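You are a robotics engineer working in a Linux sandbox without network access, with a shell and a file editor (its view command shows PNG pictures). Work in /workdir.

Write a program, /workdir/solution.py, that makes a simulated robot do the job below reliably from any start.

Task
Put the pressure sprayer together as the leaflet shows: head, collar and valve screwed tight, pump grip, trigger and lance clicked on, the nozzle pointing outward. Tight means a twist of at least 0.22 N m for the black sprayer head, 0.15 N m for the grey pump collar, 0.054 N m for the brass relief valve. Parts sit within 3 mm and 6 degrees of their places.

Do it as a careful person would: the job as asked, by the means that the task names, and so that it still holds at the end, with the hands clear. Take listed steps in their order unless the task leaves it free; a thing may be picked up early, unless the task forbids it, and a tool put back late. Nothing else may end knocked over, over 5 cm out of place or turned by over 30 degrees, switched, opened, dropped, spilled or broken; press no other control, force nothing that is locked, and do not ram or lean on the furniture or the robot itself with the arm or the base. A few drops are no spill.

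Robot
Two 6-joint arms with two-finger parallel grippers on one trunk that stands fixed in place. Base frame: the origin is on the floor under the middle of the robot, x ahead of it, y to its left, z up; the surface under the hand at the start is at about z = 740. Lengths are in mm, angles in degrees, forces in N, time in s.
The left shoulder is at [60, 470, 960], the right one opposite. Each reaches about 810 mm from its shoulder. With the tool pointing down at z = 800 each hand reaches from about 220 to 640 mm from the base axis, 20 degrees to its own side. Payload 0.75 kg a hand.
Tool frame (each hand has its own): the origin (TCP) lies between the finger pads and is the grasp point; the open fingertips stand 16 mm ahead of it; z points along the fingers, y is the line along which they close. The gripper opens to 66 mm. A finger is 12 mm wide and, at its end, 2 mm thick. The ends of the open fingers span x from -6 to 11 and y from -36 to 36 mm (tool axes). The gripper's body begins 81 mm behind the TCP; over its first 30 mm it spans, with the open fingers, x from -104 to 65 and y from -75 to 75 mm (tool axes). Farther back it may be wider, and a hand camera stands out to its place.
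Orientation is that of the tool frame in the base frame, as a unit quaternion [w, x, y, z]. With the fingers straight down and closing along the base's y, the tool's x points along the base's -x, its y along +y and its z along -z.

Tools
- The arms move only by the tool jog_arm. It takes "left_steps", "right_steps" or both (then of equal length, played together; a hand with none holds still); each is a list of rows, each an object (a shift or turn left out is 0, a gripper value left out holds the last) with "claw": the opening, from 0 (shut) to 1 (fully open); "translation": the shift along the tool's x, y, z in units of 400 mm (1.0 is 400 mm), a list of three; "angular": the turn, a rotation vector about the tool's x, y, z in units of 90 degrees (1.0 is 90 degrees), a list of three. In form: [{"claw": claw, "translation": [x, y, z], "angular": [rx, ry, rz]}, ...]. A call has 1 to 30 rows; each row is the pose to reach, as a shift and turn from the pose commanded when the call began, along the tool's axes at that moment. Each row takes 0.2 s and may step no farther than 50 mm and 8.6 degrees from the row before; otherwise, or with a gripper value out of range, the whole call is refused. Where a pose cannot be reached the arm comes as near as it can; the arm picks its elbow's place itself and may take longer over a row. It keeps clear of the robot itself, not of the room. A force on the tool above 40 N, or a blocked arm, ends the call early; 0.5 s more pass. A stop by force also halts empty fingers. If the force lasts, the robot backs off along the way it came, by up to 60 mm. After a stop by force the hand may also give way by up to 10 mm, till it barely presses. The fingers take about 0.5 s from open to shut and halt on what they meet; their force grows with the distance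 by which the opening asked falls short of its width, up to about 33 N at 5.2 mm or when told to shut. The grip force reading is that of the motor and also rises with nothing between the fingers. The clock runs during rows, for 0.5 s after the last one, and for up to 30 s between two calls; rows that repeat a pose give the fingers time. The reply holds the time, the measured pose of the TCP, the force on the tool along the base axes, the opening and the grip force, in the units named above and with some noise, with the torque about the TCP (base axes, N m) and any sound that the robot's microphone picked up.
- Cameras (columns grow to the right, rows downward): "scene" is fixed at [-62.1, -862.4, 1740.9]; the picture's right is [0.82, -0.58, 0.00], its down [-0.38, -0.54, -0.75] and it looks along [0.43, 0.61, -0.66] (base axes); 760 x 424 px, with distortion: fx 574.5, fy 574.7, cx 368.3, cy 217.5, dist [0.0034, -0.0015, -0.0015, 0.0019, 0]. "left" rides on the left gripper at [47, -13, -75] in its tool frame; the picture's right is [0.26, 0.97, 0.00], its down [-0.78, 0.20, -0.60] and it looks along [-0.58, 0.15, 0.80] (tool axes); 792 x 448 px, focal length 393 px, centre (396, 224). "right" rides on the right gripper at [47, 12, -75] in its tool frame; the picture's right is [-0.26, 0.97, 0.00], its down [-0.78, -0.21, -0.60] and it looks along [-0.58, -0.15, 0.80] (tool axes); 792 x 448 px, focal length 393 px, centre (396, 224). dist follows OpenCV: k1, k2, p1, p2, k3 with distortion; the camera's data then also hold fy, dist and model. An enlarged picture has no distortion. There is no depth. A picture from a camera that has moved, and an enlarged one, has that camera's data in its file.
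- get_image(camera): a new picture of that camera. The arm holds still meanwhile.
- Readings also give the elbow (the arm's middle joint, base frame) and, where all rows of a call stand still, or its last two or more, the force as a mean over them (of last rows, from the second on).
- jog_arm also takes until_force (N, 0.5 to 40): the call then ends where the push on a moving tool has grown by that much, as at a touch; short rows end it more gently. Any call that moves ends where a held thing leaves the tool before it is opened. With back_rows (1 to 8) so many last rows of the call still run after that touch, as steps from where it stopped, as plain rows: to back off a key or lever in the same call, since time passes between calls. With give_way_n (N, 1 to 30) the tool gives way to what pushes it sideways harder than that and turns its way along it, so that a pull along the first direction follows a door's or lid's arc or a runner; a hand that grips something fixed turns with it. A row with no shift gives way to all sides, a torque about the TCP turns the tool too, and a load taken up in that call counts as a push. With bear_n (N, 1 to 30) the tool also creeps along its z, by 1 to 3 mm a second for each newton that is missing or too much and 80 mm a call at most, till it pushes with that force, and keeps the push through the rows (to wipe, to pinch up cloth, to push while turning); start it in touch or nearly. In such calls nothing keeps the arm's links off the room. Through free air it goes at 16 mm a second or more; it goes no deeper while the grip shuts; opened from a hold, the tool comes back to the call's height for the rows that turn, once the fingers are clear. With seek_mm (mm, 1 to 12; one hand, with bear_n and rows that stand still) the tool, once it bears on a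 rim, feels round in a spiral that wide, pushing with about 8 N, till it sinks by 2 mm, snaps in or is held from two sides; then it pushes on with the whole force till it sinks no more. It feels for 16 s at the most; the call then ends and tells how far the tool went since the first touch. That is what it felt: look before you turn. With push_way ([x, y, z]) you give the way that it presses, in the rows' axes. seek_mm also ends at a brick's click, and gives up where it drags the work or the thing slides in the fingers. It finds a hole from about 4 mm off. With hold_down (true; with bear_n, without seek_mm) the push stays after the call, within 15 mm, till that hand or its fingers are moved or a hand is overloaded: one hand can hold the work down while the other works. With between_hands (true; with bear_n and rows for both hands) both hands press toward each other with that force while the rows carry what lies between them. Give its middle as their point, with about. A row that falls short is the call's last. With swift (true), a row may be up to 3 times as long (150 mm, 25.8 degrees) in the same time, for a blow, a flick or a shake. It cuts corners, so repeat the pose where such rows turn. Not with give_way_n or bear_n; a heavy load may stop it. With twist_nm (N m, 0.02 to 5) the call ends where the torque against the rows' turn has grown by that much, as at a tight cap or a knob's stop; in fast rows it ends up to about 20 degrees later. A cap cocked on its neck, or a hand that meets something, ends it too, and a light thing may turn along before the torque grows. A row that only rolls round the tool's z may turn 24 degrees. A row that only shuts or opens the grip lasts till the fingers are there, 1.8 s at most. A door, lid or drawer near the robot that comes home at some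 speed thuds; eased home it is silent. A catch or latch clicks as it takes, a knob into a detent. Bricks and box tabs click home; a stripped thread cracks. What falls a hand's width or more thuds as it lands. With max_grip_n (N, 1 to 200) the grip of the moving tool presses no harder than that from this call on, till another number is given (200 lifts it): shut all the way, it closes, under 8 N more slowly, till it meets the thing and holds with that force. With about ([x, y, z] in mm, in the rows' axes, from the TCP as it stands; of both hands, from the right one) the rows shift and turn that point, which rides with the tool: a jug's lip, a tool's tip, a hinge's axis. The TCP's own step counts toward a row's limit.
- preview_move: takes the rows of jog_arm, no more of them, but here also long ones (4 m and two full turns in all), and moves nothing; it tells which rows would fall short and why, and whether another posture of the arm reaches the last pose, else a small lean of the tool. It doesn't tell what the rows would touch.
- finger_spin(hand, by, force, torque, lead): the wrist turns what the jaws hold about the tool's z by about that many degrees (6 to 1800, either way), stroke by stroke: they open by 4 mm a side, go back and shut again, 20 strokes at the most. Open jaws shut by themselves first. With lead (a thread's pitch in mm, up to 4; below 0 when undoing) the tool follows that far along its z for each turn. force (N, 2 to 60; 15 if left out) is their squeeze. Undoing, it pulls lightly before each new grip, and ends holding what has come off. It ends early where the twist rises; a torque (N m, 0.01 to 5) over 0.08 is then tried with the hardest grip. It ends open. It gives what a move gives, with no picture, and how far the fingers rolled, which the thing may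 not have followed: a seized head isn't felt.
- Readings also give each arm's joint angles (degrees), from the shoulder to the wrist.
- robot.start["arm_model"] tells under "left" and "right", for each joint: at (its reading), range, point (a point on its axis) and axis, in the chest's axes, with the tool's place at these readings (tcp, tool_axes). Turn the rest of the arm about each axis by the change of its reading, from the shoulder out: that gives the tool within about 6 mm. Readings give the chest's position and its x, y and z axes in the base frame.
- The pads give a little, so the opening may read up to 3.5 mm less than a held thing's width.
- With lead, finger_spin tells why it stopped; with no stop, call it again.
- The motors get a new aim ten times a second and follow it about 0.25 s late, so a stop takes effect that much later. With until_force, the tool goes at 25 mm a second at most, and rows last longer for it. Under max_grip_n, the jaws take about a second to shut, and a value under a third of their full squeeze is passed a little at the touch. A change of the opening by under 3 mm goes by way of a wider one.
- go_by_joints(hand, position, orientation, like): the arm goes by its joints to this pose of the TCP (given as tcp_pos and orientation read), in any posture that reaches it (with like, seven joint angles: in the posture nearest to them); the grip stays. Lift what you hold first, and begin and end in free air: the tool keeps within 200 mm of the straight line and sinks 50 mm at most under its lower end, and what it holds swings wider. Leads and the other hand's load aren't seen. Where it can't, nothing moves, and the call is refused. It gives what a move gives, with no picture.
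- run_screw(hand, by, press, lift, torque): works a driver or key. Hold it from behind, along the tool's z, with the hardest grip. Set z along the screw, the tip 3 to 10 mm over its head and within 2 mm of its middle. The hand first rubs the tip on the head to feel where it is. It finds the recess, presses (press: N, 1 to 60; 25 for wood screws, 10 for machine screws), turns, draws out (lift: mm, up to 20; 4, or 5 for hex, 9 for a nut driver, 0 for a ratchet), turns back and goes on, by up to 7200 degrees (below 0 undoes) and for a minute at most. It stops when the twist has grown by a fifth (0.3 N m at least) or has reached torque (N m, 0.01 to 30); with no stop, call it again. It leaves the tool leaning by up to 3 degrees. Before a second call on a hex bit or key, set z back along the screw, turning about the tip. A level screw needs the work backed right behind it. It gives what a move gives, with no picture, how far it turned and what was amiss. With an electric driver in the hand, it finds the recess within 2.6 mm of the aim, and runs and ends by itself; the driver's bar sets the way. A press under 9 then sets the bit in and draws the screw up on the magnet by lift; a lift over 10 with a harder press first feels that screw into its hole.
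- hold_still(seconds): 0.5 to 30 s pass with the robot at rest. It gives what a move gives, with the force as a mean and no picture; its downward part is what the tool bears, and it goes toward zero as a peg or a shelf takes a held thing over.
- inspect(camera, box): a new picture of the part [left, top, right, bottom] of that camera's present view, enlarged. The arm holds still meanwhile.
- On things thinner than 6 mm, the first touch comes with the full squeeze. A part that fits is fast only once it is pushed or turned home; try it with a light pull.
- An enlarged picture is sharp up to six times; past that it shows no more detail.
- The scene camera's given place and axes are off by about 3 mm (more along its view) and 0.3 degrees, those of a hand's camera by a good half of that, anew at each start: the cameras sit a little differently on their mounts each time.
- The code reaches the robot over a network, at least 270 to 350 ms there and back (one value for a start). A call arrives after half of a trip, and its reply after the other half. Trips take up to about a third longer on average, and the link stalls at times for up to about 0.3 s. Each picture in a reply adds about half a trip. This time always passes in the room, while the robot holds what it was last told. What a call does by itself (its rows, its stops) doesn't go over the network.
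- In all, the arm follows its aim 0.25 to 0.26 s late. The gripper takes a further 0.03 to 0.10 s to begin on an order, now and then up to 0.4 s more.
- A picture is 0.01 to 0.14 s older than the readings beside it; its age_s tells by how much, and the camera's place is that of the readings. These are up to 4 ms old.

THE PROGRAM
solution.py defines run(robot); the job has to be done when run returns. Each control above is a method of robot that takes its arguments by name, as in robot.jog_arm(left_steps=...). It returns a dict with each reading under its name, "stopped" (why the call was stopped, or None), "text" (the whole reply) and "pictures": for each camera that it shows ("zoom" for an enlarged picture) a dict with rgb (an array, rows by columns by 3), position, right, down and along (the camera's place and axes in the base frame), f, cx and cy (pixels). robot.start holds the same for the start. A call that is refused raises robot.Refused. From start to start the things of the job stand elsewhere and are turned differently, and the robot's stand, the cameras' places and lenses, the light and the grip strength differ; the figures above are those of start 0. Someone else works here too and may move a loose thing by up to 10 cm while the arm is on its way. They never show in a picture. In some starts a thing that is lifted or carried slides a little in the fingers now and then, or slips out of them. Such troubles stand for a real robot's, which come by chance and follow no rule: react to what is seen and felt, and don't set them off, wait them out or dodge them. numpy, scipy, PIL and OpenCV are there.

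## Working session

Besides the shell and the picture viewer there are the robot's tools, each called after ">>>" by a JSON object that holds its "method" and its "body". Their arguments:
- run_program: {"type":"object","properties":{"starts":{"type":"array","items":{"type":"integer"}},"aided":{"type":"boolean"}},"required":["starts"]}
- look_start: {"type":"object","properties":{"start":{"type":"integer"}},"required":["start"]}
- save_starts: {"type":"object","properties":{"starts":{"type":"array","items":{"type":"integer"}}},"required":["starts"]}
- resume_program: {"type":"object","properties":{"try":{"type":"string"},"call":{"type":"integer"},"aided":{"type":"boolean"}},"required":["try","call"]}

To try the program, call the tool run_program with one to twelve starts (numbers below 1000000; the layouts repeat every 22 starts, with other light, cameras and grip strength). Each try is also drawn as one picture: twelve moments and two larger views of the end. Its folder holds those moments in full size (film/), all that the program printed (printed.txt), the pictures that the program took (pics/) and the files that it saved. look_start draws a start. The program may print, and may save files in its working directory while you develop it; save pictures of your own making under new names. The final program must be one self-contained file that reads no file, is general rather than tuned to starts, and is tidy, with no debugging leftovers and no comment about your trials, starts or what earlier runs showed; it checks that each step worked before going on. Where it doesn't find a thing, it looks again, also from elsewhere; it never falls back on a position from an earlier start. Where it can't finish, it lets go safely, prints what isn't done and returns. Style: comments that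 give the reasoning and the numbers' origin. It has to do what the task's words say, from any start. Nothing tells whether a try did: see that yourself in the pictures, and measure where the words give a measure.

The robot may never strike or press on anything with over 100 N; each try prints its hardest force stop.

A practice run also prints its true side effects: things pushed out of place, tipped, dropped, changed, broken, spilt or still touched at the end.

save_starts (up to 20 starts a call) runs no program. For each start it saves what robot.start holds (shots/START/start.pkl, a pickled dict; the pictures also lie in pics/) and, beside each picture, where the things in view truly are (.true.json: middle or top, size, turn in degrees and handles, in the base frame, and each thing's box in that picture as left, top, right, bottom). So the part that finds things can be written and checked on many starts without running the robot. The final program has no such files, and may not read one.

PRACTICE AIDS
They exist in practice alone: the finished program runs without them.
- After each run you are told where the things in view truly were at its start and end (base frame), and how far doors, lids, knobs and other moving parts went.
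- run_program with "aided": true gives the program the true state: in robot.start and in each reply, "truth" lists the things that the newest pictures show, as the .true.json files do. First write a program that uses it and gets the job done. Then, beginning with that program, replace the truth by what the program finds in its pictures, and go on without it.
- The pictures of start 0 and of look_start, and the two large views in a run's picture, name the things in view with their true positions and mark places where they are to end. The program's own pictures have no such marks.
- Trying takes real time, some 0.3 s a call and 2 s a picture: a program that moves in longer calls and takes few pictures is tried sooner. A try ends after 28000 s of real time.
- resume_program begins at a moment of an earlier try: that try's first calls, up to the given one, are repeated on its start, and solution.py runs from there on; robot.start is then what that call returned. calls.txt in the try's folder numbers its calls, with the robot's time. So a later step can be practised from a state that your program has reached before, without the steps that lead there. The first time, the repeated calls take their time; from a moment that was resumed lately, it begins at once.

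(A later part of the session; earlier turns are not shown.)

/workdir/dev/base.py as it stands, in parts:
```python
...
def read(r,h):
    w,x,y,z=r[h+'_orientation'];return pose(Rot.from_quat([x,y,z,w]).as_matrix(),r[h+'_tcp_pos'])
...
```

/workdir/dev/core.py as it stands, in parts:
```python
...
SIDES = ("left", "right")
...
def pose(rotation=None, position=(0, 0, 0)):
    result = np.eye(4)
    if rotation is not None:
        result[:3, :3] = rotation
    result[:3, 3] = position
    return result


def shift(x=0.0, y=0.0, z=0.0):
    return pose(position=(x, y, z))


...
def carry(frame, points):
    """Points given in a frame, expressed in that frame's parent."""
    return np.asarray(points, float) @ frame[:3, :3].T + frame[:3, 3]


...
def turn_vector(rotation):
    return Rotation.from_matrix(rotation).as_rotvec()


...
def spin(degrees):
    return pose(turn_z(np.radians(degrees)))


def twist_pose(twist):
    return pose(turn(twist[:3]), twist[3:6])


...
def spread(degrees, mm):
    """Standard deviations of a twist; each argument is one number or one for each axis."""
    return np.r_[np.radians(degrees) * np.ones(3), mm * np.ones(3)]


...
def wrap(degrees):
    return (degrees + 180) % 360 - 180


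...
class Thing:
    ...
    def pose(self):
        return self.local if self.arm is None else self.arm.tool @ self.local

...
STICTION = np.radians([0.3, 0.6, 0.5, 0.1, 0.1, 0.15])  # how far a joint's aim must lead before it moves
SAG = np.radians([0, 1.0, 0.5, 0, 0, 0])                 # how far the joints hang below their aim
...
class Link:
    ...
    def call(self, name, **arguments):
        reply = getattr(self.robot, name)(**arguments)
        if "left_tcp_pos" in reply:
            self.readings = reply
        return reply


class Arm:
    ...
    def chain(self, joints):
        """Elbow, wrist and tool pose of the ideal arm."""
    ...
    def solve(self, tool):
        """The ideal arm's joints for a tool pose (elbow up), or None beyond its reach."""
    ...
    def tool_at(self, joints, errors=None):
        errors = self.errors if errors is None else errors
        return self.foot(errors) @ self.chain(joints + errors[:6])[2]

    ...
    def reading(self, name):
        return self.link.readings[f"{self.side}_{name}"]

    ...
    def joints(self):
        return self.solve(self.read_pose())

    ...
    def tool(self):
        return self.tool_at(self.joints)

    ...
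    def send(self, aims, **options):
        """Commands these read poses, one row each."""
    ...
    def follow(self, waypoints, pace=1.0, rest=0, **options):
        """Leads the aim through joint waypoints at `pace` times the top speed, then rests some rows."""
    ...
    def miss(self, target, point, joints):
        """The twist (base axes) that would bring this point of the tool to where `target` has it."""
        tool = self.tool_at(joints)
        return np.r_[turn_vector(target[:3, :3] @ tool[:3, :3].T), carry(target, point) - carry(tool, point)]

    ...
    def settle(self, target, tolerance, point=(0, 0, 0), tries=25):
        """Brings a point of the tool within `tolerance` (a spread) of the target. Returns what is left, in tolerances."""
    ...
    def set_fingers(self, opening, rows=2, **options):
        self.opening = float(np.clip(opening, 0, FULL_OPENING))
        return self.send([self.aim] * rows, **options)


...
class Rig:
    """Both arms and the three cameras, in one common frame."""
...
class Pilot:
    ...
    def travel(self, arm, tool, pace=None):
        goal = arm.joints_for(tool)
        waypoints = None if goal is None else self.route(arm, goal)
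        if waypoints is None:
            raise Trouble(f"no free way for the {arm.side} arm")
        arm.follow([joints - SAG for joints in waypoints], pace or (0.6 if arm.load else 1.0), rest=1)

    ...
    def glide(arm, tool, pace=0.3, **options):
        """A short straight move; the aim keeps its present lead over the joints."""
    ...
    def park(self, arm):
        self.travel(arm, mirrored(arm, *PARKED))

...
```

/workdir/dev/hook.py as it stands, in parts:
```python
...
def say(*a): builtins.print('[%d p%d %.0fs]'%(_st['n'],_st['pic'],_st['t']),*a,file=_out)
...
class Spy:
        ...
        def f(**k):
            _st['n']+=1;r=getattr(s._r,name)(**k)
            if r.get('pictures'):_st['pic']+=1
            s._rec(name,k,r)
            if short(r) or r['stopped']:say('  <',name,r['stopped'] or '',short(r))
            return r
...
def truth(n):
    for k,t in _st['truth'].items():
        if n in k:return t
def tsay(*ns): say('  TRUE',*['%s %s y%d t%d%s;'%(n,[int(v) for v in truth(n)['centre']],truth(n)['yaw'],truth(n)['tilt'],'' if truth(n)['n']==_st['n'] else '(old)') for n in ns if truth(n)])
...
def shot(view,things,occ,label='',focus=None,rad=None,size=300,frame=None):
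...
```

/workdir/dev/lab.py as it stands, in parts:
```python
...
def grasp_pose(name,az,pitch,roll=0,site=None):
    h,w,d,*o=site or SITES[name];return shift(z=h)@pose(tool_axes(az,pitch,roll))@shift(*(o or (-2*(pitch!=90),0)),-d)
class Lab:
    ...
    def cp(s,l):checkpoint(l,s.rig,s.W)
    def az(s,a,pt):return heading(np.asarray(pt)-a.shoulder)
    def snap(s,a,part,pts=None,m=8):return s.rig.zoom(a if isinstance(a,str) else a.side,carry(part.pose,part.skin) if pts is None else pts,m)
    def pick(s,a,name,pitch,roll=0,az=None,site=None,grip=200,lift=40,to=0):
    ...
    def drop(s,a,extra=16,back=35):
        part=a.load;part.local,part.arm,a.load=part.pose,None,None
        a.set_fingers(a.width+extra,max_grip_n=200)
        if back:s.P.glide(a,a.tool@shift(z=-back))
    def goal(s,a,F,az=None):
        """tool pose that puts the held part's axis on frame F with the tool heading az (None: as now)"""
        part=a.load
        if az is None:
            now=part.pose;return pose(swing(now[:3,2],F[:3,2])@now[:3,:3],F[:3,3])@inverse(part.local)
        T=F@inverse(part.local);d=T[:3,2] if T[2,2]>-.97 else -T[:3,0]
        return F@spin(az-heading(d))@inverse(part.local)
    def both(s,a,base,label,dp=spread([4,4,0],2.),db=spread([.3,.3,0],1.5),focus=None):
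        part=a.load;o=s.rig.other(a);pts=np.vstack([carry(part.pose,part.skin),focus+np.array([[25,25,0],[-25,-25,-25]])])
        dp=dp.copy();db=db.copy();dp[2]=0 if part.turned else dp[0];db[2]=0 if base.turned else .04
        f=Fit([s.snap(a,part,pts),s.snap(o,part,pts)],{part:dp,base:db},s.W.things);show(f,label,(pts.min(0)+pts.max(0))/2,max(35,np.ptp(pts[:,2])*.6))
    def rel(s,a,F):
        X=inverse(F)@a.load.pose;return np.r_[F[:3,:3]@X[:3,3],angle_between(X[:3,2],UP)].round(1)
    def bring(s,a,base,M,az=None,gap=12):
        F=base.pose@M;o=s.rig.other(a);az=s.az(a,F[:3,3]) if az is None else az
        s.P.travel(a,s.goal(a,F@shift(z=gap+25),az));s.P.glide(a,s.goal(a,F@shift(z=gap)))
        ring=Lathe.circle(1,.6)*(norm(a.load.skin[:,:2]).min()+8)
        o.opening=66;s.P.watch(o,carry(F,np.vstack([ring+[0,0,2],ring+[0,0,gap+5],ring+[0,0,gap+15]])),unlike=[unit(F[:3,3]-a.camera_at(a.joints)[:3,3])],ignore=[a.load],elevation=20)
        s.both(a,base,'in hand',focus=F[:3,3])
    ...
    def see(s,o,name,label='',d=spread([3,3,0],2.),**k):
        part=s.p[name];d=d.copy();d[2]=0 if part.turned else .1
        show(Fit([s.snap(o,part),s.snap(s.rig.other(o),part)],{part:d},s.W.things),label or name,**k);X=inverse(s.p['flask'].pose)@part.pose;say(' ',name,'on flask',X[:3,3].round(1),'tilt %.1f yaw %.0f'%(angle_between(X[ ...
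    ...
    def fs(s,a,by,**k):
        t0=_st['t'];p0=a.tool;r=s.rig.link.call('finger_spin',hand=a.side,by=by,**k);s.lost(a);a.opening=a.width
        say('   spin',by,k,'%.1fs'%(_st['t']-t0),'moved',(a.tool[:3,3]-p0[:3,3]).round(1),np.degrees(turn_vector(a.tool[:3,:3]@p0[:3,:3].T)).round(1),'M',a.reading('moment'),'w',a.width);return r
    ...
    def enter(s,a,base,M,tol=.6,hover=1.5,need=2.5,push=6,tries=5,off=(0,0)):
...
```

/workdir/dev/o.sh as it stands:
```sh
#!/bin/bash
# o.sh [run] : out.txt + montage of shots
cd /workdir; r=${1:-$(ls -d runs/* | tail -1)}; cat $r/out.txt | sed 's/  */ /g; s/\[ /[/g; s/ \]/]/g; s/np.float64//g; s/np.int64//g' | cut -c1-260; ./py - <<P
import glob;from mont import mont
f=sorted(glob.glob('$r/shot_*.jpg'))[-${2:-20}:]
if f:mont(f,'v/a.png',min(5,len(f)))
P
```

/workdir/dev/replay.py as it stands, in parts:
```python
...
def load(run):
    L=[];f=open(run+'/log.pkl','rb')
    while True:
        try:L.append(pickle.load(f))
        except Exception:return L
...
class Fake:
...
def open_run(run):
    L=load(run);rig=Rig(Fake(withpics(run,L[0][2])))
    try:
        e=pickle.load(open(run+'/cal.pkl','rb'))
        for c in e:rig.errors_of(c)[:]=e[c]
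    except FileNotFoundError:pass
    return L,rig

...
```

>>> {"method": "resume_program", "body": {"try": "018_start23", "call": 109, "aided": true}}

```text
start 23: the program ran to its end; ended at 263 s after 38 calls; force stops 0; side effects: none; picture: runs/021_start23/film.png
truly, at the start (base frame, mm): teal sprayer flask middle [486.0, 43.0, 824.0], turned -66.0 degrees; white strainer tube middle [512.0, 429.0, 797.0], turned 64.0 degrees; red neck seal middle [470.0, 270.0, 759.0], turned -90.0 degrees; brass pump barrel middle [590.0, 378.0, 808.0], turned 150.0 degrees; piston rod middle [470.0, -90.0, 820.0], turned -90.0 degrees; black sprayer head middle [617.0, 183.0, 780.0], turned 157.0 degrees; grey pump collar middle [386.0, 162.0, 754.0], turned 158.0 degrees; yellow pump grip middle [309.0, -132.0, 755.0], turned -14.0 degrees; brass relief valve middle [478.0, -359.0, 761.0], turned -57.0 degrees; red thumb trigger middle [657.0, -86.0, 760.0], turned -86.0 degrees; brass spray lance middle [580.0, -285.0, 789.0], turned -90.0 degrees; sprayer kit board middle [560.0, 40.0, 776.0], turned -90.0 degrees
truly, at the end (base frame, mm): teal sprayer flask middle [341.0, -10.0, 815.0], turned -76.0 degrees; white strainer tube middle [342.0, -9.0, 853.0], turned 13.0 degrees; red neck seal middle [342.0, -9.0, 895.0], turned -53.0 degrees; brass pump barrel middle [590.0, 378.0, 808.0], turned 150.0 degrees; piston rod middle [470.0, -90.0, 820.0], turned -90.0 degrees; black sprayer head middle [617.0, 183.0, 780.0], turned 157.0 degrees; grey pump collar middle [386.0, 162.0, 754.0], turned 158.0 degrees; yellow pump grip middle [309.0, -132.0, 755.0], turned -14.0 degrees; brass relief valve middle [478.0, -359.0, 761.0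], turned -57.0 degrees; red thumb trigger middle [657.0, -86.0, 760.0], turned -86.0 degrees; brass spray lance middle [580.0, -285.0, 789.0], turned -90.0 degrees; sprayer kit board middle [560.0, 40.0, 776.0], turned -90.0 degrees
```

```bash
cd /workdir; dev/o.sh
```

```text
[109 p0 208s] PICK seal room 2.106134988958444
[111 p1 212s] fit pre seal seal q0.87 d[0.2 0.4 0.6] r[0. 0.1 -0.] sd[0.1 0.1 0.3] cam []
[114 p1 218s] settled 0 [1.1 -0.12 -0.14]
[116 p1 221s] width 4.2 force 13.7
[117 p1 223s] lifted; width 4.2 F [0.4, 1.1, -5.6]
[122 p3 232s] fit in hand seal q0.87 d[1.1 -1.5 1.5] r[-0.4 0.7 -0.] sd[0.1 0.1 0.2] strainer q0.58 d[-0.3 -0.3 0.3] r[-0.1 -0. -0.] sd[0.2 0.2 0.2] cam [-0.5 0.6 0.]
[122 p3 232s] TRUE seal [342, -11, 918] y-57 t1;
[122 p3 232s] CHECKPOINT seal call 122
[122 p3 232s] d [-0.84 -0.54 -0.]
[125 p3 238s] 2 [-2.3 -2.2 6.6 11.3] [0.3, 2.5, -4.1]
[127 p5 238s] fit hook seal q0.89 d[0.1 0.1 0.2] r[0.1 -0.1 0.] sd[0.1 0.1 0.2] strainer q0.58 d[0.1 0.4 -0.2] r[0.1 -0.1 0.] sd[0.2 0.2 0.3] cam [-0.3 0.3 -0.4]
[132 p5 246s] 4 [-2.2 -2.2 -0.5 11.9] [0.4, 0.8, 2.3]
[134 p7 246s] fit hook seal q0.88 d[-0. -0.1 -0.2] r[-0.1 -0.1 0.] sd[0.1 0.1 0.2] strainer q0.67 d[-0.3 -0.1 -0.2] r[-0. -0. -0.] sd[0.2 0.2 0.3] cam [-0.3 0.1 -0.1]
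[141 p7 256s] 6 [1.5 0.8 -0. 13.1] [-4.8, 7.3, 4.0]
[143 p9 256s] fit hook seal q0.87 d[-0.1 -0.2 -0.3] r[0. 0. -0.] sd[0.1 0.1 0.2] strainer q0.46 d[-0.2 2.8 -0.4] r[0.1 0.1 0.] sd[0.3 0.2 0.3] cam [-0.3 0.3 -0.]
[147 p11 261s] fit seal seal q0.84 d[-0.6 -0.2 -7.6] r[-0.8 13.3 -0.] sd[0.3 0.2 0.2] cam [0.1 0.1 0.2]
[147 p11 261s] seal on flask [1.4 1.6 153.1] tilt 0.1 yaw 30
[147 p11 261s] TRUE seal [342, -9, 895] y-53 t0; flask [341, -10, 815] y-76 t0;
[147 p11 261s] CHECKPOINT seal_in call 147
```

View /workdir/v/a.png

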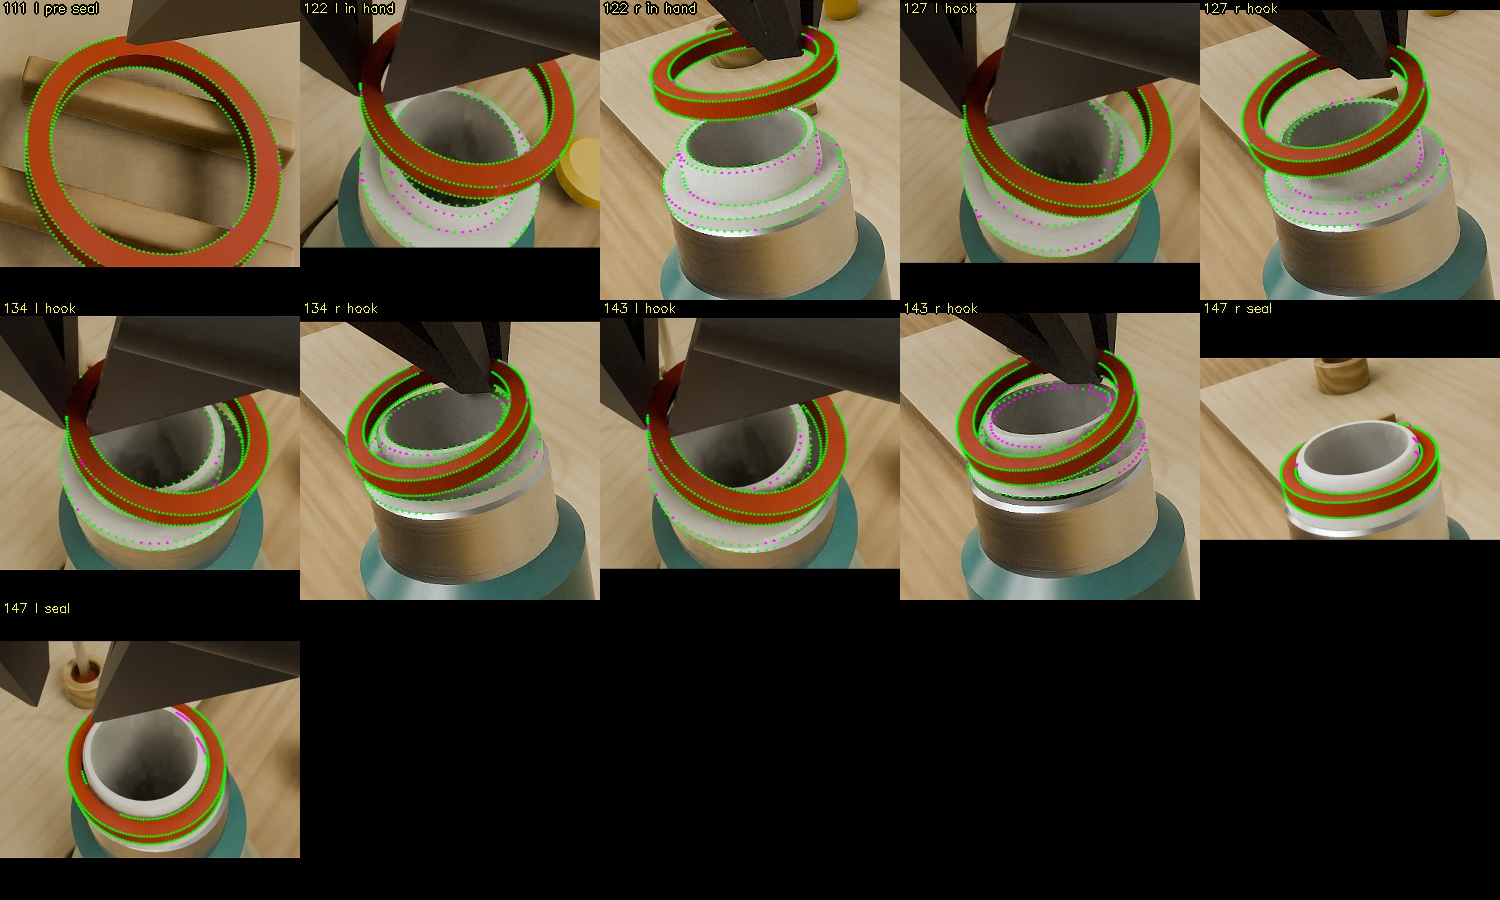

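```bash
cd /workdir
cat > dev/x6.py <<'E'
def run(robot):
    s=Lab(robot,('021_start23','seal_in'));L,R,P,p=s.L,s.R,s.P,s.p;fl=p['flask'];se=p['seal'];st=p['strainer'];h=p['head']
    st.local=se.pose@shift(z=-88);P.park(R)
    s.pick(L,'head',65,site=(57.5,33,12,-4,0))
    M=shift(z=157);s.bring(L,fl,M,gap=10);tsay('head');s.cp('head');say(s.rig.link.call('hold_still',seconds=1)['left_mean force'])
    F=fl.pose@M
    if s.enter(L,fl,M,need=9,push=14,tries=2,off=(.5,.5)):
        for i in range(8):P.glide(L,s.goal(L,F@shift(z=s.rel(L,F)[2]-3.5)),.15);say(s.rel(L,F),L.reading('force'))
        s.both(L,fl,'down',focus=F[:3,3]);tsay('head','flask');s.cp('head_down')
        s.drop(L);s.see(R,'head');s.cp('head_on')
E
./build dev/lab.py dev/x6.py
```

```text
(no output)
```

>>> {"method": "resume_program", "body": {"try": "021_start23", "call": 147, "aided": true}}

```text
start 23: the program crashed; ended at 347 s after 55 calls; force stops 0; side effects: none; picture: runs/022_start23/film.png
truly, at the start (base frame, mm): teal sprayer flask middle [486.0, 43.0, 824.0], turned -66.0 degrees; white strainer tube middle [512.0, 429.0, 797.0], turned 64.0 degrees; red neck seal middle [470.0, 270.0, 759.0], turned -90.0 degrees; brass pump barrel middle [590.0, 378.0, 808.0], turned 150.0 degrees; piston rod middle [470.0, -90.0, 820.0], turned -90.0 degrees; black sprayer head middle [617.0, 183.0, 780.0], turned 157.0 degrees; grey pump collar middle [386.0, 162.0, 754.0], turned 158.0 degrees; yellow pump grip middle [309.0, -132.0, 755.0], turned -14.0 degrees; brass relief valve middle [478.0, -359.0, 761.0], turned -57.0 degrees; red thumb trigger middle [657.0, -86.0, 760.0], turned -86.0 degrees; brass spray lance middle [580.0, -285.0, 789.0], turned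 -90.0 degrees; sprayer kit board middle [560.0, 40.0, 776.0], turned -90.0 degrees
truly, at the end (base frame, mm): teal sprayer flask middle [341.0, -10.0, 815.0], turned -73.0 degrees; white strainer tube middle [341.0, -9.0, 853.0], turned 14.0 degrees; brass pump barrel middle [590.0, 378.0, 808.0], turned 150.0 degrees; piston rod middle [470.0, -90.0, 820.0], turned -90.0 degrees; black sprayer head middle [353.0, -24.0, 917.0], turned 131.0 degrees; grey pump collar middle [386.0, 162.0, 754.0], turned 158.0 degrees; yellow pump grip middle [309.0, -132.0, 755.0], turned -14.0 degrees; brass relief valve middle [478.0, -359.0, 761.0], turned -57.0 degrees; red thumb trigger middle [657.0, -86.0, 760.0], turned -86.0 degrees; brass spray lance middle [580.0, -285.0, 789.0], turned -90.0 degrees; sprayer kit board middle [560.0, 40.0, 776.0], turned -90.0 degrees
Traceback (most recent call last):
  File "solution.py", line 1550, in run
    s.drop(L);s.see(R,'head');s.cp('head_on')
    ~~~~~~^^^
  File "solution.py", line 1477, in drop
    if back:s.P.glide(a,a.tool@shift(z=-back))
            ~~~~~~~~~^^^^^^^^^^^^^^^^^^^^^^^^^
  File "solution.py", line 1338, in glide
    return arm.follow([waypoints[0] - line[0] + joints] + waypoints, pace, rest=1, **options)
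           ~~~~~~~~~~^^^^^^^^^^^^^^^^^^^^^^^^^^^^^^^^^^^^^^^^^^^^^^^^^^^^^^^^^^^^^^^^^^^^^^^^
  File "solution.py", line 622, in follow
    return self.send(aims[1:] + aims[-1:] * rest, **options)
           ~~~~~~~~~^^^^^^^^^^^^^^^^^^^^^^^^^^^^^^^^^^^^^^^^
  File "solution.py", line 603, in send
    raise Trouble(f"the {self.side} arm was stopped: {reply['stopped']}")
<run_path>.Trouble: the left arm was stopped: stopped in row 5 (left hand): the held thing left the tool; the commanded pose is now the measured one
```

```bash
cd /workdir; dev/o.sh
```

```text
[148 p0 267s] PICK head room 50
[150 p1 271s] fit pre head head q0.62 d[0.6 -0. 1.1] r[-0.2 -0. -0.1] sd[0.4 0.1 0.3] cam []
[152 p1 275s] settled 0 [-0.18 0.41 -0.12]
[154 p1 278s] width 31.5 force 33.0
[155 p1 280s] lifted; width 31.5 F [0.1, 0.0, -5.8]
[160 p3 293s] fit in hand head q0.69 d[0.4 1.1 0.1] r[-0.2 -0.3 0.5] sd[0.2 0.1 0.2] flask q0.63 d[0.3 0.6 0.2] r[-0. 0. -0.] sd[0.7 1. 0.7] cam [-0. 0.8 -0.5]
[160 p3 293s] TRUE head [350, -24, 938] y126 t1;
[160 p3 293s] CHECKPOINT head call 160
[161 p3 296s] [4.69, -7.23, -0.65]
[165 p3 301s] hover 4 [0.7 0.4 1.2 0.5]
[166 p3 302s] sink [1.8 -0.8 1.1 0.5] F [0.9, -1.5, 2.1]
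[167 p3 304s] sink [2. -0.4 0.6 0.5] F [-2.2, 3.2, 1.9]
[168 p3 305s] sink [2.7 -1.4 0.1 0.6] F [0.7, -0.4, 4.4]
[169 p3 306s] sink [3.2 -1.8 -0.3 0.7] F [-1.1, 2.7, 5.3]
[170 p3 307s] sink [3.6 -2.3 -0.9 0.6] F [-3.3, 4.7, 5.3]
[171 p3 309s] sink [4.4 -3. -1.8 0.7] F [0.3, -1.5, 6.8]
[172 p3 310s] sink [2.9 -0.7 -5.9 0.6] F [-1.0, 2.4, 6.6]
[174 p5 310s] fit entered? head q0.70 d[1.6 -0.2 -1.2] r[0.2 -4.2 1.1] sd[0.3 0.1 0.2] flask q0.61 d[-0. 0. -0.1] r[-0. 0. -0.] sd[0.6 0.7 0.6] cam [-0.1 0.6 -0.2]
[174 p5 310s] seen [0.4 2.1 -5.6 4.6]
[177 p7 313s] fit again head q0.68 d[-0.2 -0. 0.4] r[0.1 0.9 0.1] sd[0.3 0.1 0.2] flask q0.63 d[-0.1 0.2 -0.] r[-0. 0. -0.] sd[0.8 1. 0.7] cam [0. 0.8 -0.2]
[182 p7 321s] hover 5 [0.9 0.6 2.5 0.8]
[183 p7 323s] sink [-0. 0.1 2. 0.8] F [-1.3, 3.9, -0.6]
[184 p7 324s] sink [-0.5 0. 0.5 0.9] F [-0.5, 3.6, -0.2]
[185 p7 325s] sink [-0.4 -0.5 0.5 0.9] F [0.9, -0.3, 2.7]
[186 p7 326s] sink [-0.7 0.8 -5.5 1.6] F [-2.1, 4.2, -0.2]
[187 p7 328s] sink [-0.5 0.2 -5.5 1.5] F [0.5, -1.5, 1.6]
[188 p7 329s] sink [-1.5 1.8 -10.8 2.2] F [-2.6, 6.0, 1.0]
[190 p9 329s] fit entered? head q0.71 d[-0.8 -0.2 0.7] r[0. 2. 0.8] sd[0.2 0.1 0.2] flask q0.63 d[0. 0.3 0.3] r[0.1 -0.2 -0.] sd[0.6 0.7 0.6] cam [0. 0.8 -0.2]
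[190 p9 329s] seen [-0.2 0.1 -11.1 0.4]
[191 p9 332s] [1.7 -2.1 -10.4 0.6] [1.0, -3.7, 4.3]
[192 p9 333s] [0.9 -1.6 -10.7 0.6] [-0.1, -0.1, 5.2]
[193 p9 334s] [-0.1 -0.6 -11.1 0.2] [-1.5, 2.4, 5.8]
[194 p9 336s] [0.2 -1.1 -11. 0.3] [-0.8, 0.3, 7.9]
[195 p9 338s] [0.7 -2.1 -11. 0.7] [-1.8, 0.9, 9.8]
[196 p9 339s] [-0.5 -0.6 -11.3 0.2] [-3.0, 4.9, 8.6]
[197 p9 340s] [-0.3 -1. -11.3 0.3] [-3.5, 5.6, 11.1]
[198 p9 342s] [0.4 -1.9 -11.2 0.6] [-4.5, 4.4, 14.6]
[200 p11 342s] fit down head q0.73 d[0.6 -0.5 -0.1] r[-0.1 -0.9 1.3] sd[0.3 0.1 0.2] flask q0.63 d[-0.3 -0.3 -0.6] r[0. -0. -0.] sd[0.8 1. 0.7] cam [0.1 0.6 -0.2]
[200 p11 342s] TRUE head [352, -25, 917] y129 t0; flask [340, -11, 815] y-74 t0;
[200 p11 342s] CHECKPOINT head_down call 200
[202 p11 347s] < jog_arm stopped in row 5 (left hand): the held thing left the tool; the commanded pose is now the measured one stopped in row 5 (left hand): the held thing left the tool; the commanded pose is now the measured one
```

View /workdir/v/a.png

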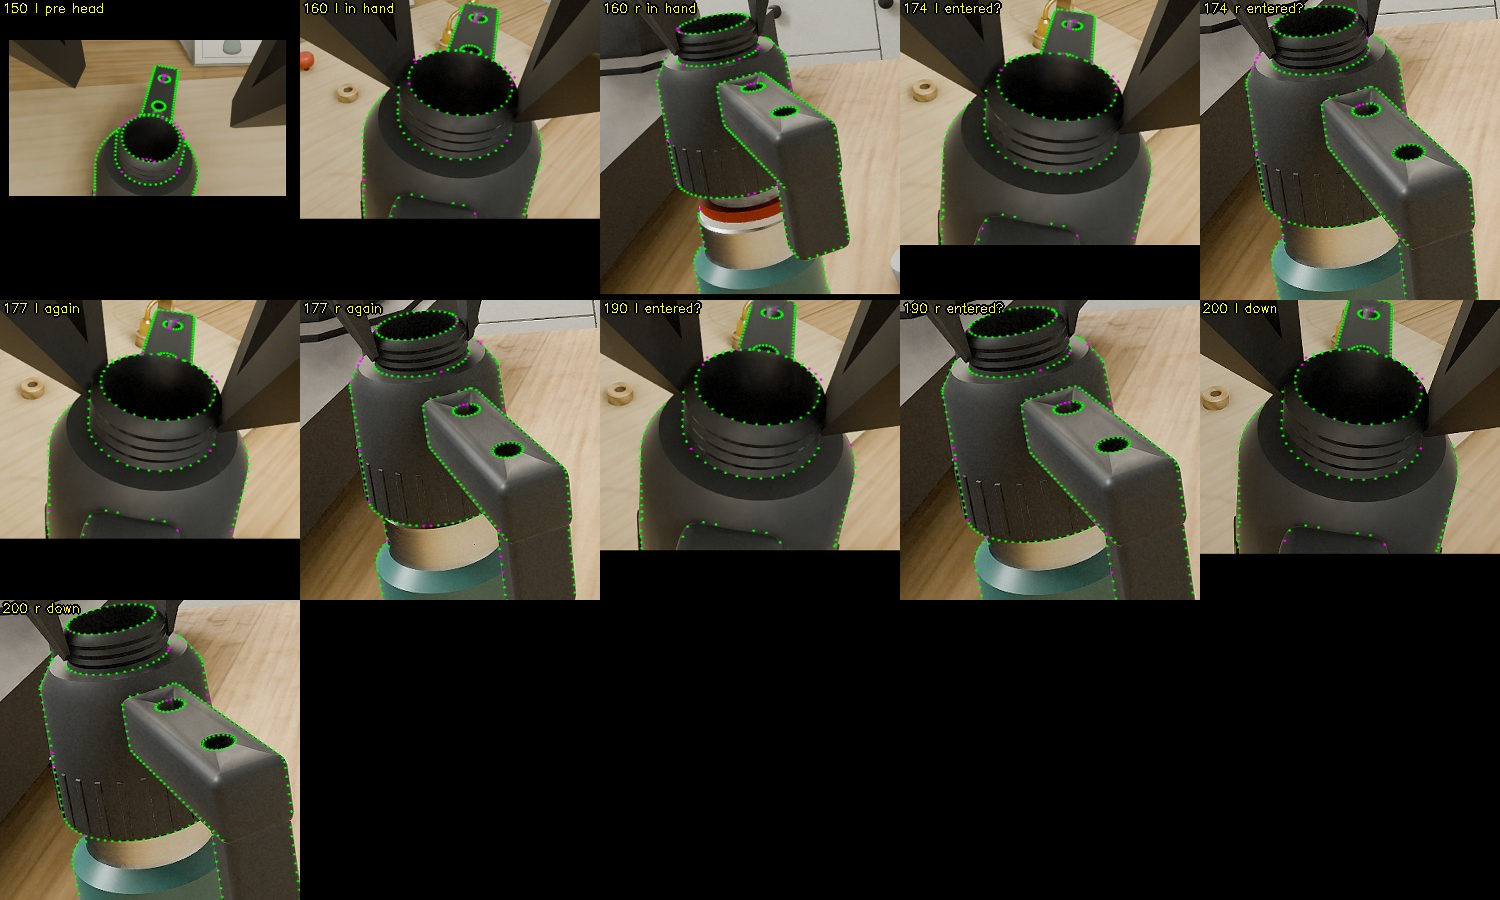

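```bash
cd /workdir
python3 - <<'E'
s=open('/workdir/dev/lab.py').read()
s=s.replace("""        a.set_fingers(a.width+extra,max_grip_n=200)
""","""        a.follow([a.joints-SAG],.3);a.slack=np.zeros(6);a.set_fingers(a.width+extra,max_grip_n=200)
""")
s+='''
    def over(s,a,name,site,roll=0):
        part=s.p[name];az=s.az(a,part.pose[:3,3]);T=shift(*part.pose[:3,3])@grasp_pose(name,az,90,roll,site);a.opening=min(66,site[1]+16)
        s.P.travel(a,T@shift(z=-25));s.P.glide(a,T);n=_st['n'];a.settle(T,spread(1.2,1.),(0,0,10),12);say(' over',_st['n']-n,a.miss(T,(0,0,10),a.joints)[3:])
'''
open('/workdir/dev/lab.py','w').write(s)
E
cat > dev/x6.py <<'E'
def run(robot):
    s=Lab(robot,('022_start23','head_down'));L,R,P,p=s.L,s.R,s.P,s.p;fl=p['flask'];h=p['head']
    s.drop(L);s.see(R,'head');s.over(L,'head',(57.5,33,10));s.cp('head_on')
    for i in range(3):
        s.fs(L,360,lead=3,force=15);tsay('head','flask');say(L.reading('joint angles'),L.reading('tcp_pos'));shot(s.snap(R,h),[h],s.W.things)
    say(truth('head'))
E
./build dev/lab.py dev/x6.py
```

```text
(no output)
```

>>> {"method": "resume_program", "body": {"try": "022_start23", "call": 200, "aided": true}}

```text
start 23: the program ran to its end; ended at 397 s after 15 calls; force stops 0; side effects: none; picture: runs/023_start23/film.png
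truly, at the start (base frame, mm): teal sprayer flask middle [486.0, 43.0, 824.0], turned -66.0 degrees; white strainer tube middle [512.0, 429.0, 797.0], turned 64.0 degrees; red neck seal middle [470.0, 270.0, 759.0], turned -90.0 degrees; brass pump barrel middle [590.0, 378.0, 808.0], turned 150.0 degrees; piston rod middle [470.0, -90.0, 820.0], turned -90.0 degrees; black sprayer head middle [617.0, 183.0, 780.0], turned 157.0 degrees; grey pump collar middle [386.0, 162.0, 754.0], turned 158.0 degrees; yellow pump grip middle [309.0, -132.0, 755.0], turned -14.0 degrees; brass relief valve middle [478.0, -359.0, 761.0], turned -57.0 degrees; red thumb trigger middle [657.0, -86.0, 760.0], turned -86.0 degrees; brass spray lance middle [580.0, -285.0, 789.0], turned -90.0 degrees; sprayer kit board middle [560.0, 40.0, 776.0], turned -90.0 degrees
truly, at the end (base frame, mm): teal sprayer flask middle [336.0, -12.0, 815.0], turned -119.0 degrees; white strainer tube middle [337.0, -12.0, 853.0], turned -32.0 degrees; red neck seal middle [337.0, -12.0, 895.0], turned -98.0 degrees; brass pump barrel middle [590.0, 378.0, 808.0], turned 150.0 degrees; piston rod middle [470.0, -90.0, 820.0], turned -90.0 degrees; black sprayer head middle [319.0, -7.0, 916.0], turned -16.0 degrees; grey pump collar middle [386.0, 162.0, 754.0], turned 158.0 degrees; yellow pump grip middle [309.0, -132.0, 755.0], turned -14.0 degrees; brass relief valve middle [478.0, -359.0, 761.0], turned -57.0 degrees; red thumb trigger middle [657.0, -86.0, 760.0], turned -86.0 degrees; brass spray lance middle [580.0, -285.0, 789.0], turned -90.0 degrees; sprayer kit board middle [560.0, 40.0, 776.0], turned -90.0 degrees
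```

```bash
cd /workdir; dev/o.sh
```

```text
[205 p2 348s] fit head head q0.70 d[-0.2 0.6 0.4] r[-0.1 0.5 0.2] sd[0.3 0.1 0.2] cam [0.1 -0.7 0.2]
[205 p2 348s] head on flask [0. -1.6 146.7] tilt 0.3 yaw 130
[205 p2 348s] TRUE head [352, -25, 917] y129 t0; flask [340, -11, 815] y-74 t0;
[209 p2 355s] over 2 [0.25 0.41 -0.44]
[209 p2 355s] CHECKPOINT head_on call 209
[210 p2 388s] < finger_spin the force on the tool changed by as much as was asked; the commanded pose is now the measured one stopped: the force on the tool changed by as much as was asked; the commanded pose is now the measured one | fingers rolled: 150.0 | s
[210 p2 388s] spin 360 {'lead': 3, 'force': 15} 33.0s moved [-3.5 1.6 11.9] [-0.6 -0.2 -174.9] M [-0.03, 0.03, 0.07] w 66.0
[210 p2 388s] TRUE head [319, -7, 916] y-16 t0; flask [336, -12, 815] y-119 t0;
[210 p2 388s] [62.5, 47.6, 0.0, 33.8, -5.7, 98.4, -174.9] [335.4, -16.3, 964.7]
[212 p3 394s] < finger_spin the jaws are shut, and hold nothing fingers rolled: 0.0 | strokes: 0 | stopped: the jaws are shut, and hold nothing
[212 p3 394s] spin 360 {'lead': 3, 'force': 15} 5.6s moved [-0.5 -1.5 -0.3] [-0.4 0. -0.2] M [-0.11, 0.0, 0.0] w 0.0
[212 p3 394s] TRUE head [319, -7, 916] y-16 t0; flask [336, -12, 815] y-119 t0;
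[212 p3 394s] [62.5, 47.5, 0.0, 34.0, -5.5, 98.0, -175.1] [334.9, -17.8, 964.3]
[214 p4 397s] < finger_spin the jaws are shut, and hold nothing fingers rolled: 0.0 | strokes: 0 | stopped: the jaws are shut, and hold nothing
[214 p4 397s] spin 360 {'lead': 3, 'force': 15} 2.9s moved [0. 0. 0.3] [0. -0. -0.] M [-0.07, -0.01, -0.01] w 0.0
[214 p4 397s] TRUE head [319, -7, 916] y-16 t0; flask [336, -12, 815] y-119 t0;
[214 p4 397s] [62.5, 47.4, 0.0, 34.1, -5.5, 98.0, -175.1] [334.9, -17.8, 964.6]
[215 p5 397s] {'name': 'black sprayer head', 'centre': [319.0, -7.0, 916.0], 'size': [140.0, 54.0, 62.0], 'yaw': -16.0, 'tilt': 0, 'foot_top_z': [885.0, 947.0], 'n': 215}
```

View /workdir/v/a.png

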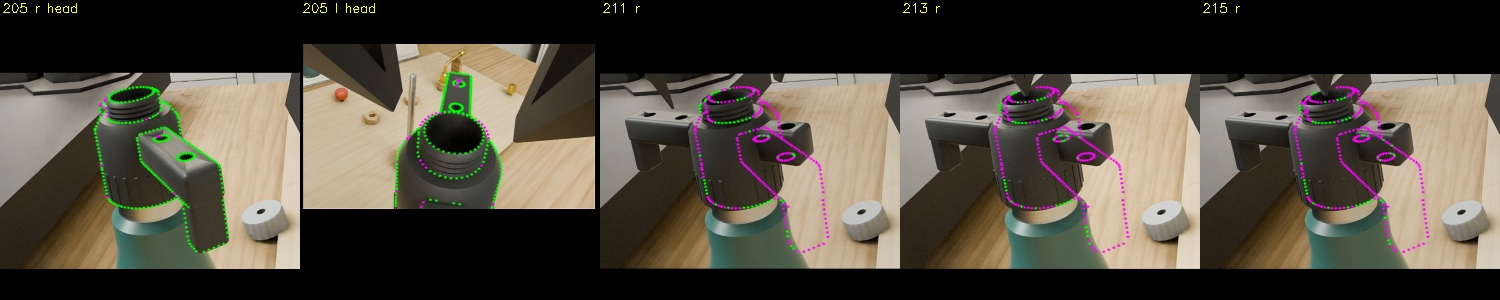

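```bash
cd /workdir; cat > dev/stiff.py <<'E'
from replay import *
def jac(a,q):
    T=a.chain(q)[2];return np.transpose([np.r_[(a.chain(q+e)[2][:3,3]-T[:3,3])/1000,turn_vector(a.chain(q+e)[2][:3,:3]@T[:3,:3].T)]/1e-5 for e in 1e-5*np.eye(6)])
D=[]
for run,cp in [('022_start23','021_start23/cp_seal_in'),('021_start23','018_start23/cp_strainer_in'),('018_start23','016_start23/cp_strainer'),('016_start23',None),('015_start23',None),('015_start24',None)]:
    L=load('runs/'+run)
    if cp:
        S=pickle.load(open('runs/'+cp+'.pkl','rb'));rig=Rig(Fake(pickle.load(open(S['start'],'rb'))))
        for s,a in rig.arms.items():a.aim=S['arms'][s][0]
    else:rig=open_run('runs/'+run)[1]
    ok={s:bool(cp) for s in SIDES}
    for i,(n,k,r) in enumerate(L):
        if 'left_tcp_pos' in r:rig.link.readings=r
        if r.get('stopped'):break
        for side,a in rig.arms.items():
            if n=='go_by_joints' and k['hand']==side:a.aim=pose(Rotation.from_quat(np.roll(k['orientation'],-1)).as_matrix(),k['position']);ok[side]=True
            if side+'_steps' in k:
                w=k[side+'_steps'][-1];a.aim=a.aim@twist_pose(np.r_[np.array(w['angular'])*np.pi/2,np.array(w['translation'])*400])
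                q=a.joints
                if ok[side] and a.solve(a.aim) is not None:D.append(np.r_[int(run[-2:])*(1 if side=='left' else -1),q,np.degrees(a.solve(a.aim)-q),jac(a,q).T@np.r_[a.reading('force'),a.reading('moment')]])
D=np.array(D)
for key in np.unique(D[:,0]):
  d=D[D[:,0]==key];print(key,len(d));q=d[:,1:7];lead=d[:,7:13];tau=d[:,13:]
  E=np.array([[np.hypot(*(p-a.shoulder)[:2]) for p in (c[0],c[1],c[2][:3,3])] for c in map(a.chain,q)])/1000
  for j in range(6):
    X=np.c_[lead[:,j],np.ones(len(d))]
    if j==1:X=np.c_[X,E[:,0],E[:,1]-E[:,0],E[:,2]-E[:,1]]
    if j==2:X=np.c_[X,E[:,1]-E[:,0],E[:,2]-E[:,1]]
    if j==4:X=np.c_[X,E[:,2]-E[:,1]]
    c=np.linalg.lstsq(X,tau[:,j],rcond=None)[0];print('  ',j,c.round(3),'res %.3f'%np.std(tau[:,j]-X@c),'lead',np.percentile(lead[:,j],[2,50,98]),'tau',np.percentile(tau[:,j],[2,50,98]))
E
./py dev/stiff.py
```

```text
-24.0 259
   0 [-0.61 -0.01] res 0.251 lead [-0.33  0.02  0.27] tau [-0.52 -0.02  0.56]
   1 [  -0.32  -12.01   -6.99   44.5  -100.94] res 0.802 lead [-2.32 -1.71 -0.37] tau [-1.34  0.4   2.  ]
   2 [  -3.02  -12.8    38.49 -223.86] res 1.547 lead [-1.16 -0.4   0.33] tau [-3.39 -0.04  3.42]
   3 [-0.1 -0. ] res 0.115 lead [-0.24  0.05  0.34] tau [-0.24 -0.01  0.26]
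   4 [  -0.42   -0.25 -135.77] res 1.423 lead [-0.56 -0.05  0.35] tau [-2.63 -0.22  2.41]
   5 [-0.17  0.  ] res 0.048 lead [-0.51  0.05  0.42] tau [-0.12 -0.    0.11]
-23.0 236
   0 [-0.49  0.01] res 0.296 lead [-0.35  0.14  0.34] tau [-0.59 -0.    0.54]
   1 [-0.18  1.07  0.54 -3.75 -1.51] res 0.737 lead [-2.19 -0.73 -0.22] tau [-1.08  0.22  1.79]
   2 [-4.07 -5.01  9.53  1.11] res 1.479 lead [-1.33 -0.55  0.  ] tau [-3.42  0.41  3.41]
   3 [-0.19 -0.01] res 0.132 lead [-0.32 -0.    0.36] tau [-0.28 -0.01  0.23]
   4 [-0.17  0.08 -8.01] res 1.487 lead [-0.47 -0.02  0.42] tau [-2.65  0.32  2.48]
   5 [-0.19  0.01] res 0.045 lead [-0.45  0.07  0.53] tau [-0.11 -0.    0.11]
23.0 465
   0 [-0.92  0.03] res 0.306 lead [-0.33 -0.06  0.46] tau [-0.76  0.07  0.73]
   1 [-1.3   1.36 -3.53 -7.07 -0.86] res 0.881 lead [-2.23 -0.65 -0.03] tau [-3.01  0.25  2.08]
   2 [-3.45 -2.76  6.13 -7.31] res 1.072 lead [-1.13 -0.49  0.18] tau [-2.84 -0.15  3.  ]
   3 [-0.11  0.02] res 0.115 lead [-0.52 -0.02  0.5 ] tau [-0.25  0.03  0.24]
   4 [-0.85  0.03 -2.38] res 0.929 lead [-0.69 -0.19  0.34] tau [-2.13 -0.07  1.89]
   5 [-0.1   0.01] res 0.060 lead [-0.62 -0.04  0.54] tau [-0.12  0.02  0.12]
24.0 262
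   0 [-1.1   0.01] res 0.312 lead [-0.21 -0.01  0.31] tau [-0.65  0.02  0.64]
   1 [ -1.29 -53.98  24.79 200.09 -78.31] res 0.444 lead [-1.98 -1.55 -0.33] tau [-1.36  0.38  1.91]
   2 [ -1.8  -71.95 271.33 -71.23] res 0.949 lead [-0.97 -0.51 -0.23] tau [-2.31 -0.16  1.89]
   3 [-0.13 -0.01] res 0.113 lead [-0.58 -0.1   0.44] tau [-0.22  0.01  0.22]
   4 [-1.03 -0.46  0.36] res 0.635 lead [-0.72 -0.27  0.14] tau [-1.46 -0.19  1.18]
   5 [-0.06  0.  ] res 0.059 lead [-0.57 -0.01  0.64] tau [-0.12 -0.    0.12]
```

```bash
cd /workdir
cat >> dev/lab.py <<'E'
    def press(s,a,f,pt=(0,0,10)):
        q=a.joints;J=np.array([(carry(a.tool_at(q+e),pt)-carry(a.tool_at(q),pt))[2]/1e-4/1000 for e in 1e-4*np.eye(6)]);tau=-J*f
        d=np.radians(tau/[.75,4.6,4,1.3,.65,.18]);a.slack=np.clip(d,-STICTION,STICTION);a.follow([q-SAG+d+a.slack],.15,rest=2);say('   press',f,a.reading('force'),(carry(a.tool,pt)-carry(a.tool_at(q),pt)).round(1))
    def roll(s,a,deg,step=20,rest=1,**k):
        n=int(np.ceil(abs(deg)/step));aims=[a.aim@spin(deg*(i+1)/n) for i in range(n)];return a.send(aims+aims[-1:]*rest,**k)
    def lead(s,a):return round(wrap(np.degrees(a.solve(a.aim)[5]-a.joints[5])),2)
E
cat > dev/x6.py <<'E'
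def run(robot):
    s=Lab(robot,('023_start23','head_on'));L,R,P,p=s.L,s.R,s.P,s.p;fl=p['flask'];h=p['head'];T=L.tool;s.snap(R,h)
    for k in range(3):
        s.roll(L,-150-np.degrees(L.joints[5]));L.set_fingers(0);say('w',L.width);s.press(L,12)
        for i in range(6):
            s.roll(L,50,12);t=truth('head');f=truth('flask');say('lead',s.lead(L),'M',L.reading('moment')[2],'F',L.reading('force'),(L.tool[:3,3]-T[:3,3]).round(1),'head',t['yaw'],t['foot_top_z'][0],t['tilt'],'flask',f['yaw'],f['centre'])
        s.press(L,0);L.set_fingers(45);shot(s.snap(R,h),[h],s.W.things)
E
./build dev/lab.py dev/x6.py
```

```text
(no output)
```

>>> {"method": "resume_program", "body": {"try": "023_start23", "call": 209, "aided": true}}

```text
start 23: the program ran to its end; ended at 428 s after 37 calls; force stops 0; side effects: none; picture: runs/024_start23/film.png
truly, at the start (base frame, mm): teal sprayer flask middle [486.0, 43.0, 824.0], turned -66.0 degrees; white strainer tube middle [512.0, 429.0, 797.0], turned 64.0 degrees; red neck seal middle [470.0, 270.0, 759.0], turned -90.0 degrees; brass pump barrel middle [590.0, 378.0, 808.0], turned 150.0 degrees; piston rod middle [470.0, -90.0, 820.0], turned -90.0 degrees; black sprayer head middle [617.0, 183.0, 780.0], turned 157.0 degrees; grey pump collar middle [386.0, 162.0, 754.0], turned 158.0 degrees; yellow pump grip middle [309.0, -132.0, 755.0], turned -14.0 degrees; brass relief valve middle [478.0, -359.0, 761.0], turned -57.0 degrees; red thumb trigger middle [657.0, -86.0, 760.0], turned -86.0 degrees; brass spray lance middle [580.0, -285.0, 789.0], turned -90.0 degrees; sprayer kit board middle [560.0, 40.0, 776.0], turned -90.0 degrees
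truly, at the end (base frame, mm): teal sprayer flask middle [339.0, -9.0, 815.0], turned -75.0 degrees; brass pump barrel middle [590.0, 378.0, 808.0], turned 150.0 degrees; piston rod middle [470.0, -90.0, 820.0], turned -90.0 degrees; black sprayer head middle [326.0, 4.0, 907.0], turned -44.0 degrees; grey pump collar middle [386.0, 162.0, 754.0], turned 158.0 degrees; yellow pump grip middle [309.0, -132.0, 755.0], turned -14.0 degrees; red thumb trigger middle [657.0, -86.0, 760.0], turned -86.0 degrees; brass spray lance middle [580.0, -285.0, 789.0], turned -90.0 degrees; sprayer kit board middle [560.0, 40.0, 776.0], turned -90.0 degrees
```

```bash
cd /workdir; dev/o.sh
```

```text
[212 p1 361s] w 30.9
[213 p1 363s] press 12 [-3.9, 7.4, 14.0] [0.3 0.3 -1.]
[214 p1 365s] lead 0.62 M 0.16 F [4.9, -7.9, 18.6] [-0.1 1.3 -0.7] head 84.0 885.0 0 flask -74.0 [339.0, -10.0, 815.0]
[215 p1 367s] lead 0.53 M 0.15 F [4.0, -7.2, 19.1] [-0.2 1.8 -1.5] head 34.0 885.0 0 flask -74.0 [339.0, -10.0, 815.0]
[216 p1 369s] lead 0.35 M 0.11 F [0.4, 0.4, 15.8] [0.2 2.3 -2.2] head -16.0 884.0 0 flask -74.0 [339.0, -10.0, 815.0]
[217 p1 371s] lead 0.42 M 0.13 F [3.5, -5.3, 17.0] [0.8 2.4 -2.8] head -66.0 884.0 0 flask -74.0 [339.0, -10.0, 815.0]
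[218 p1 373s] lead 0.39 M 0.15 F [-0.7, 3.5, 11.4] [1.2 2. -3.4] head -116.0 883.0 0 flask -74.0 [339.0, -10.0, 815.0]
[219 p1 376s] lead 0.43 M 0.11 F [2.1, -2.1, 13.8] [1.1 1.5 -4.1] head -166.0 883.0 0 flask -74.0 [339.0, -10.0, 815.0]
[220 p1 378s] press 0 [4.8, -9.7, 5.7] [0.1 -0.2 -0.]
[224 p2 385s] w 30.9
[225 p2 387s] press 12 [-3.3, 8.2, 13.7] [-0.2 0.6 -0.4]
[226 p2 389s] lead 0.39 M 0.11 F [-3.1, 6.5, 12.5] [0.8 1.5 -3.7] head 149.0 882.0 0 flask -74.0 [340.0, -10.0, 815.0]
[227 p2 391s] lead 0.27 M 0.16 F [-1.8, 1.9, 14.6] [0.6 1.3 -4.4] head 98.0 882.0 0 flask -75.0 [339.0, -10.0, 815.0]
[228 p2 394s] lead 0.4 M 0.07 F [-0.2, 0.6, 13.8] [0.7 1.5 -5.3] head 48.0 881.0 0 flask -75.0 [339.0, -10.0, 815.0]
[229 p2 396s] lead 0.49 M 0.08 F [-4.8, 8.6, 11.6] [0.5 1.6 -5.9] head -2.0 880.0 0 flask -75.0 [339.0, -10.0, 815.0]
[230 p2 398s] lead 0.41 M 0.09 F [1.4, -4.2, 16.8] [0.5 1.8 -6.7] head -53.0 880.0 0 flask -75.0 [339.0, -10.0, 815.0]
[231 p2 400s] lead 0.33 M 0.1 F [-2.3, 4.9, 12.5] [0.6 1.7 -7.6] head -103.0 879.0 0 flask -75.0 [339.0, -10.0, 815.0]
[232 p2 402s] press 0 [-0.1, 0.0, 1.1] [0. -0.1 0.]
[236 p3 410s] w 30.9
[237 p3 412s] press 12 [3.9, -7.1, 19.3] [-0.2 -0. -0.3]
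[238 p3 414s] lead 0.52 M 0.13 F [3.3, -6.2, 19.1] [-0.5 2. -8.7] head -152.0 879.0 0 flask -75.0 [339.0, -9.0, 815.0]
[239 p3 416s] lead 0.38 M 0.14 F [1.2, 0.2, 16.8] [-0.8 2.7 -9.7] head 158.0 878.0 0 flask -75.0 [339.0, -9.0, 815.0]
[240 p3 418s] lead 0.63 M 0.15 F [2.7, -5.9, 19.0] [-0.1 3.4 -10.4] head 108.0 878.0 0 flask -75.0 [339.0, -9.0, 815.0]
[241 p3 420s] lead 0.44 M 0.15 F [0.3, -1.8, 15.3] [1. 3.3 -10.8] head 58.0 877.0 0 flask -75.0 [339.0, -9.0, 815.0]
[242 p3 422s] lead 0.59 M 0.09 F [-0.9, 2.1, 14.2] [1.5 2.3 -11.] head 7.0 877.0 0 flask -75.0 [339.0, -9.0, 815.0]
[243 p3 424s] lead 0.42 M 0.17 F [1.6, -5.2, 15.3] [1. 2.4 -11.6] head -43.0 876.0 0 flask -75.0 [339.0, -9.0, 815.0]
[244 p3 426s] press 0 [6.3, -12.8, 6.2] [0.1 -0.1 0.]
```

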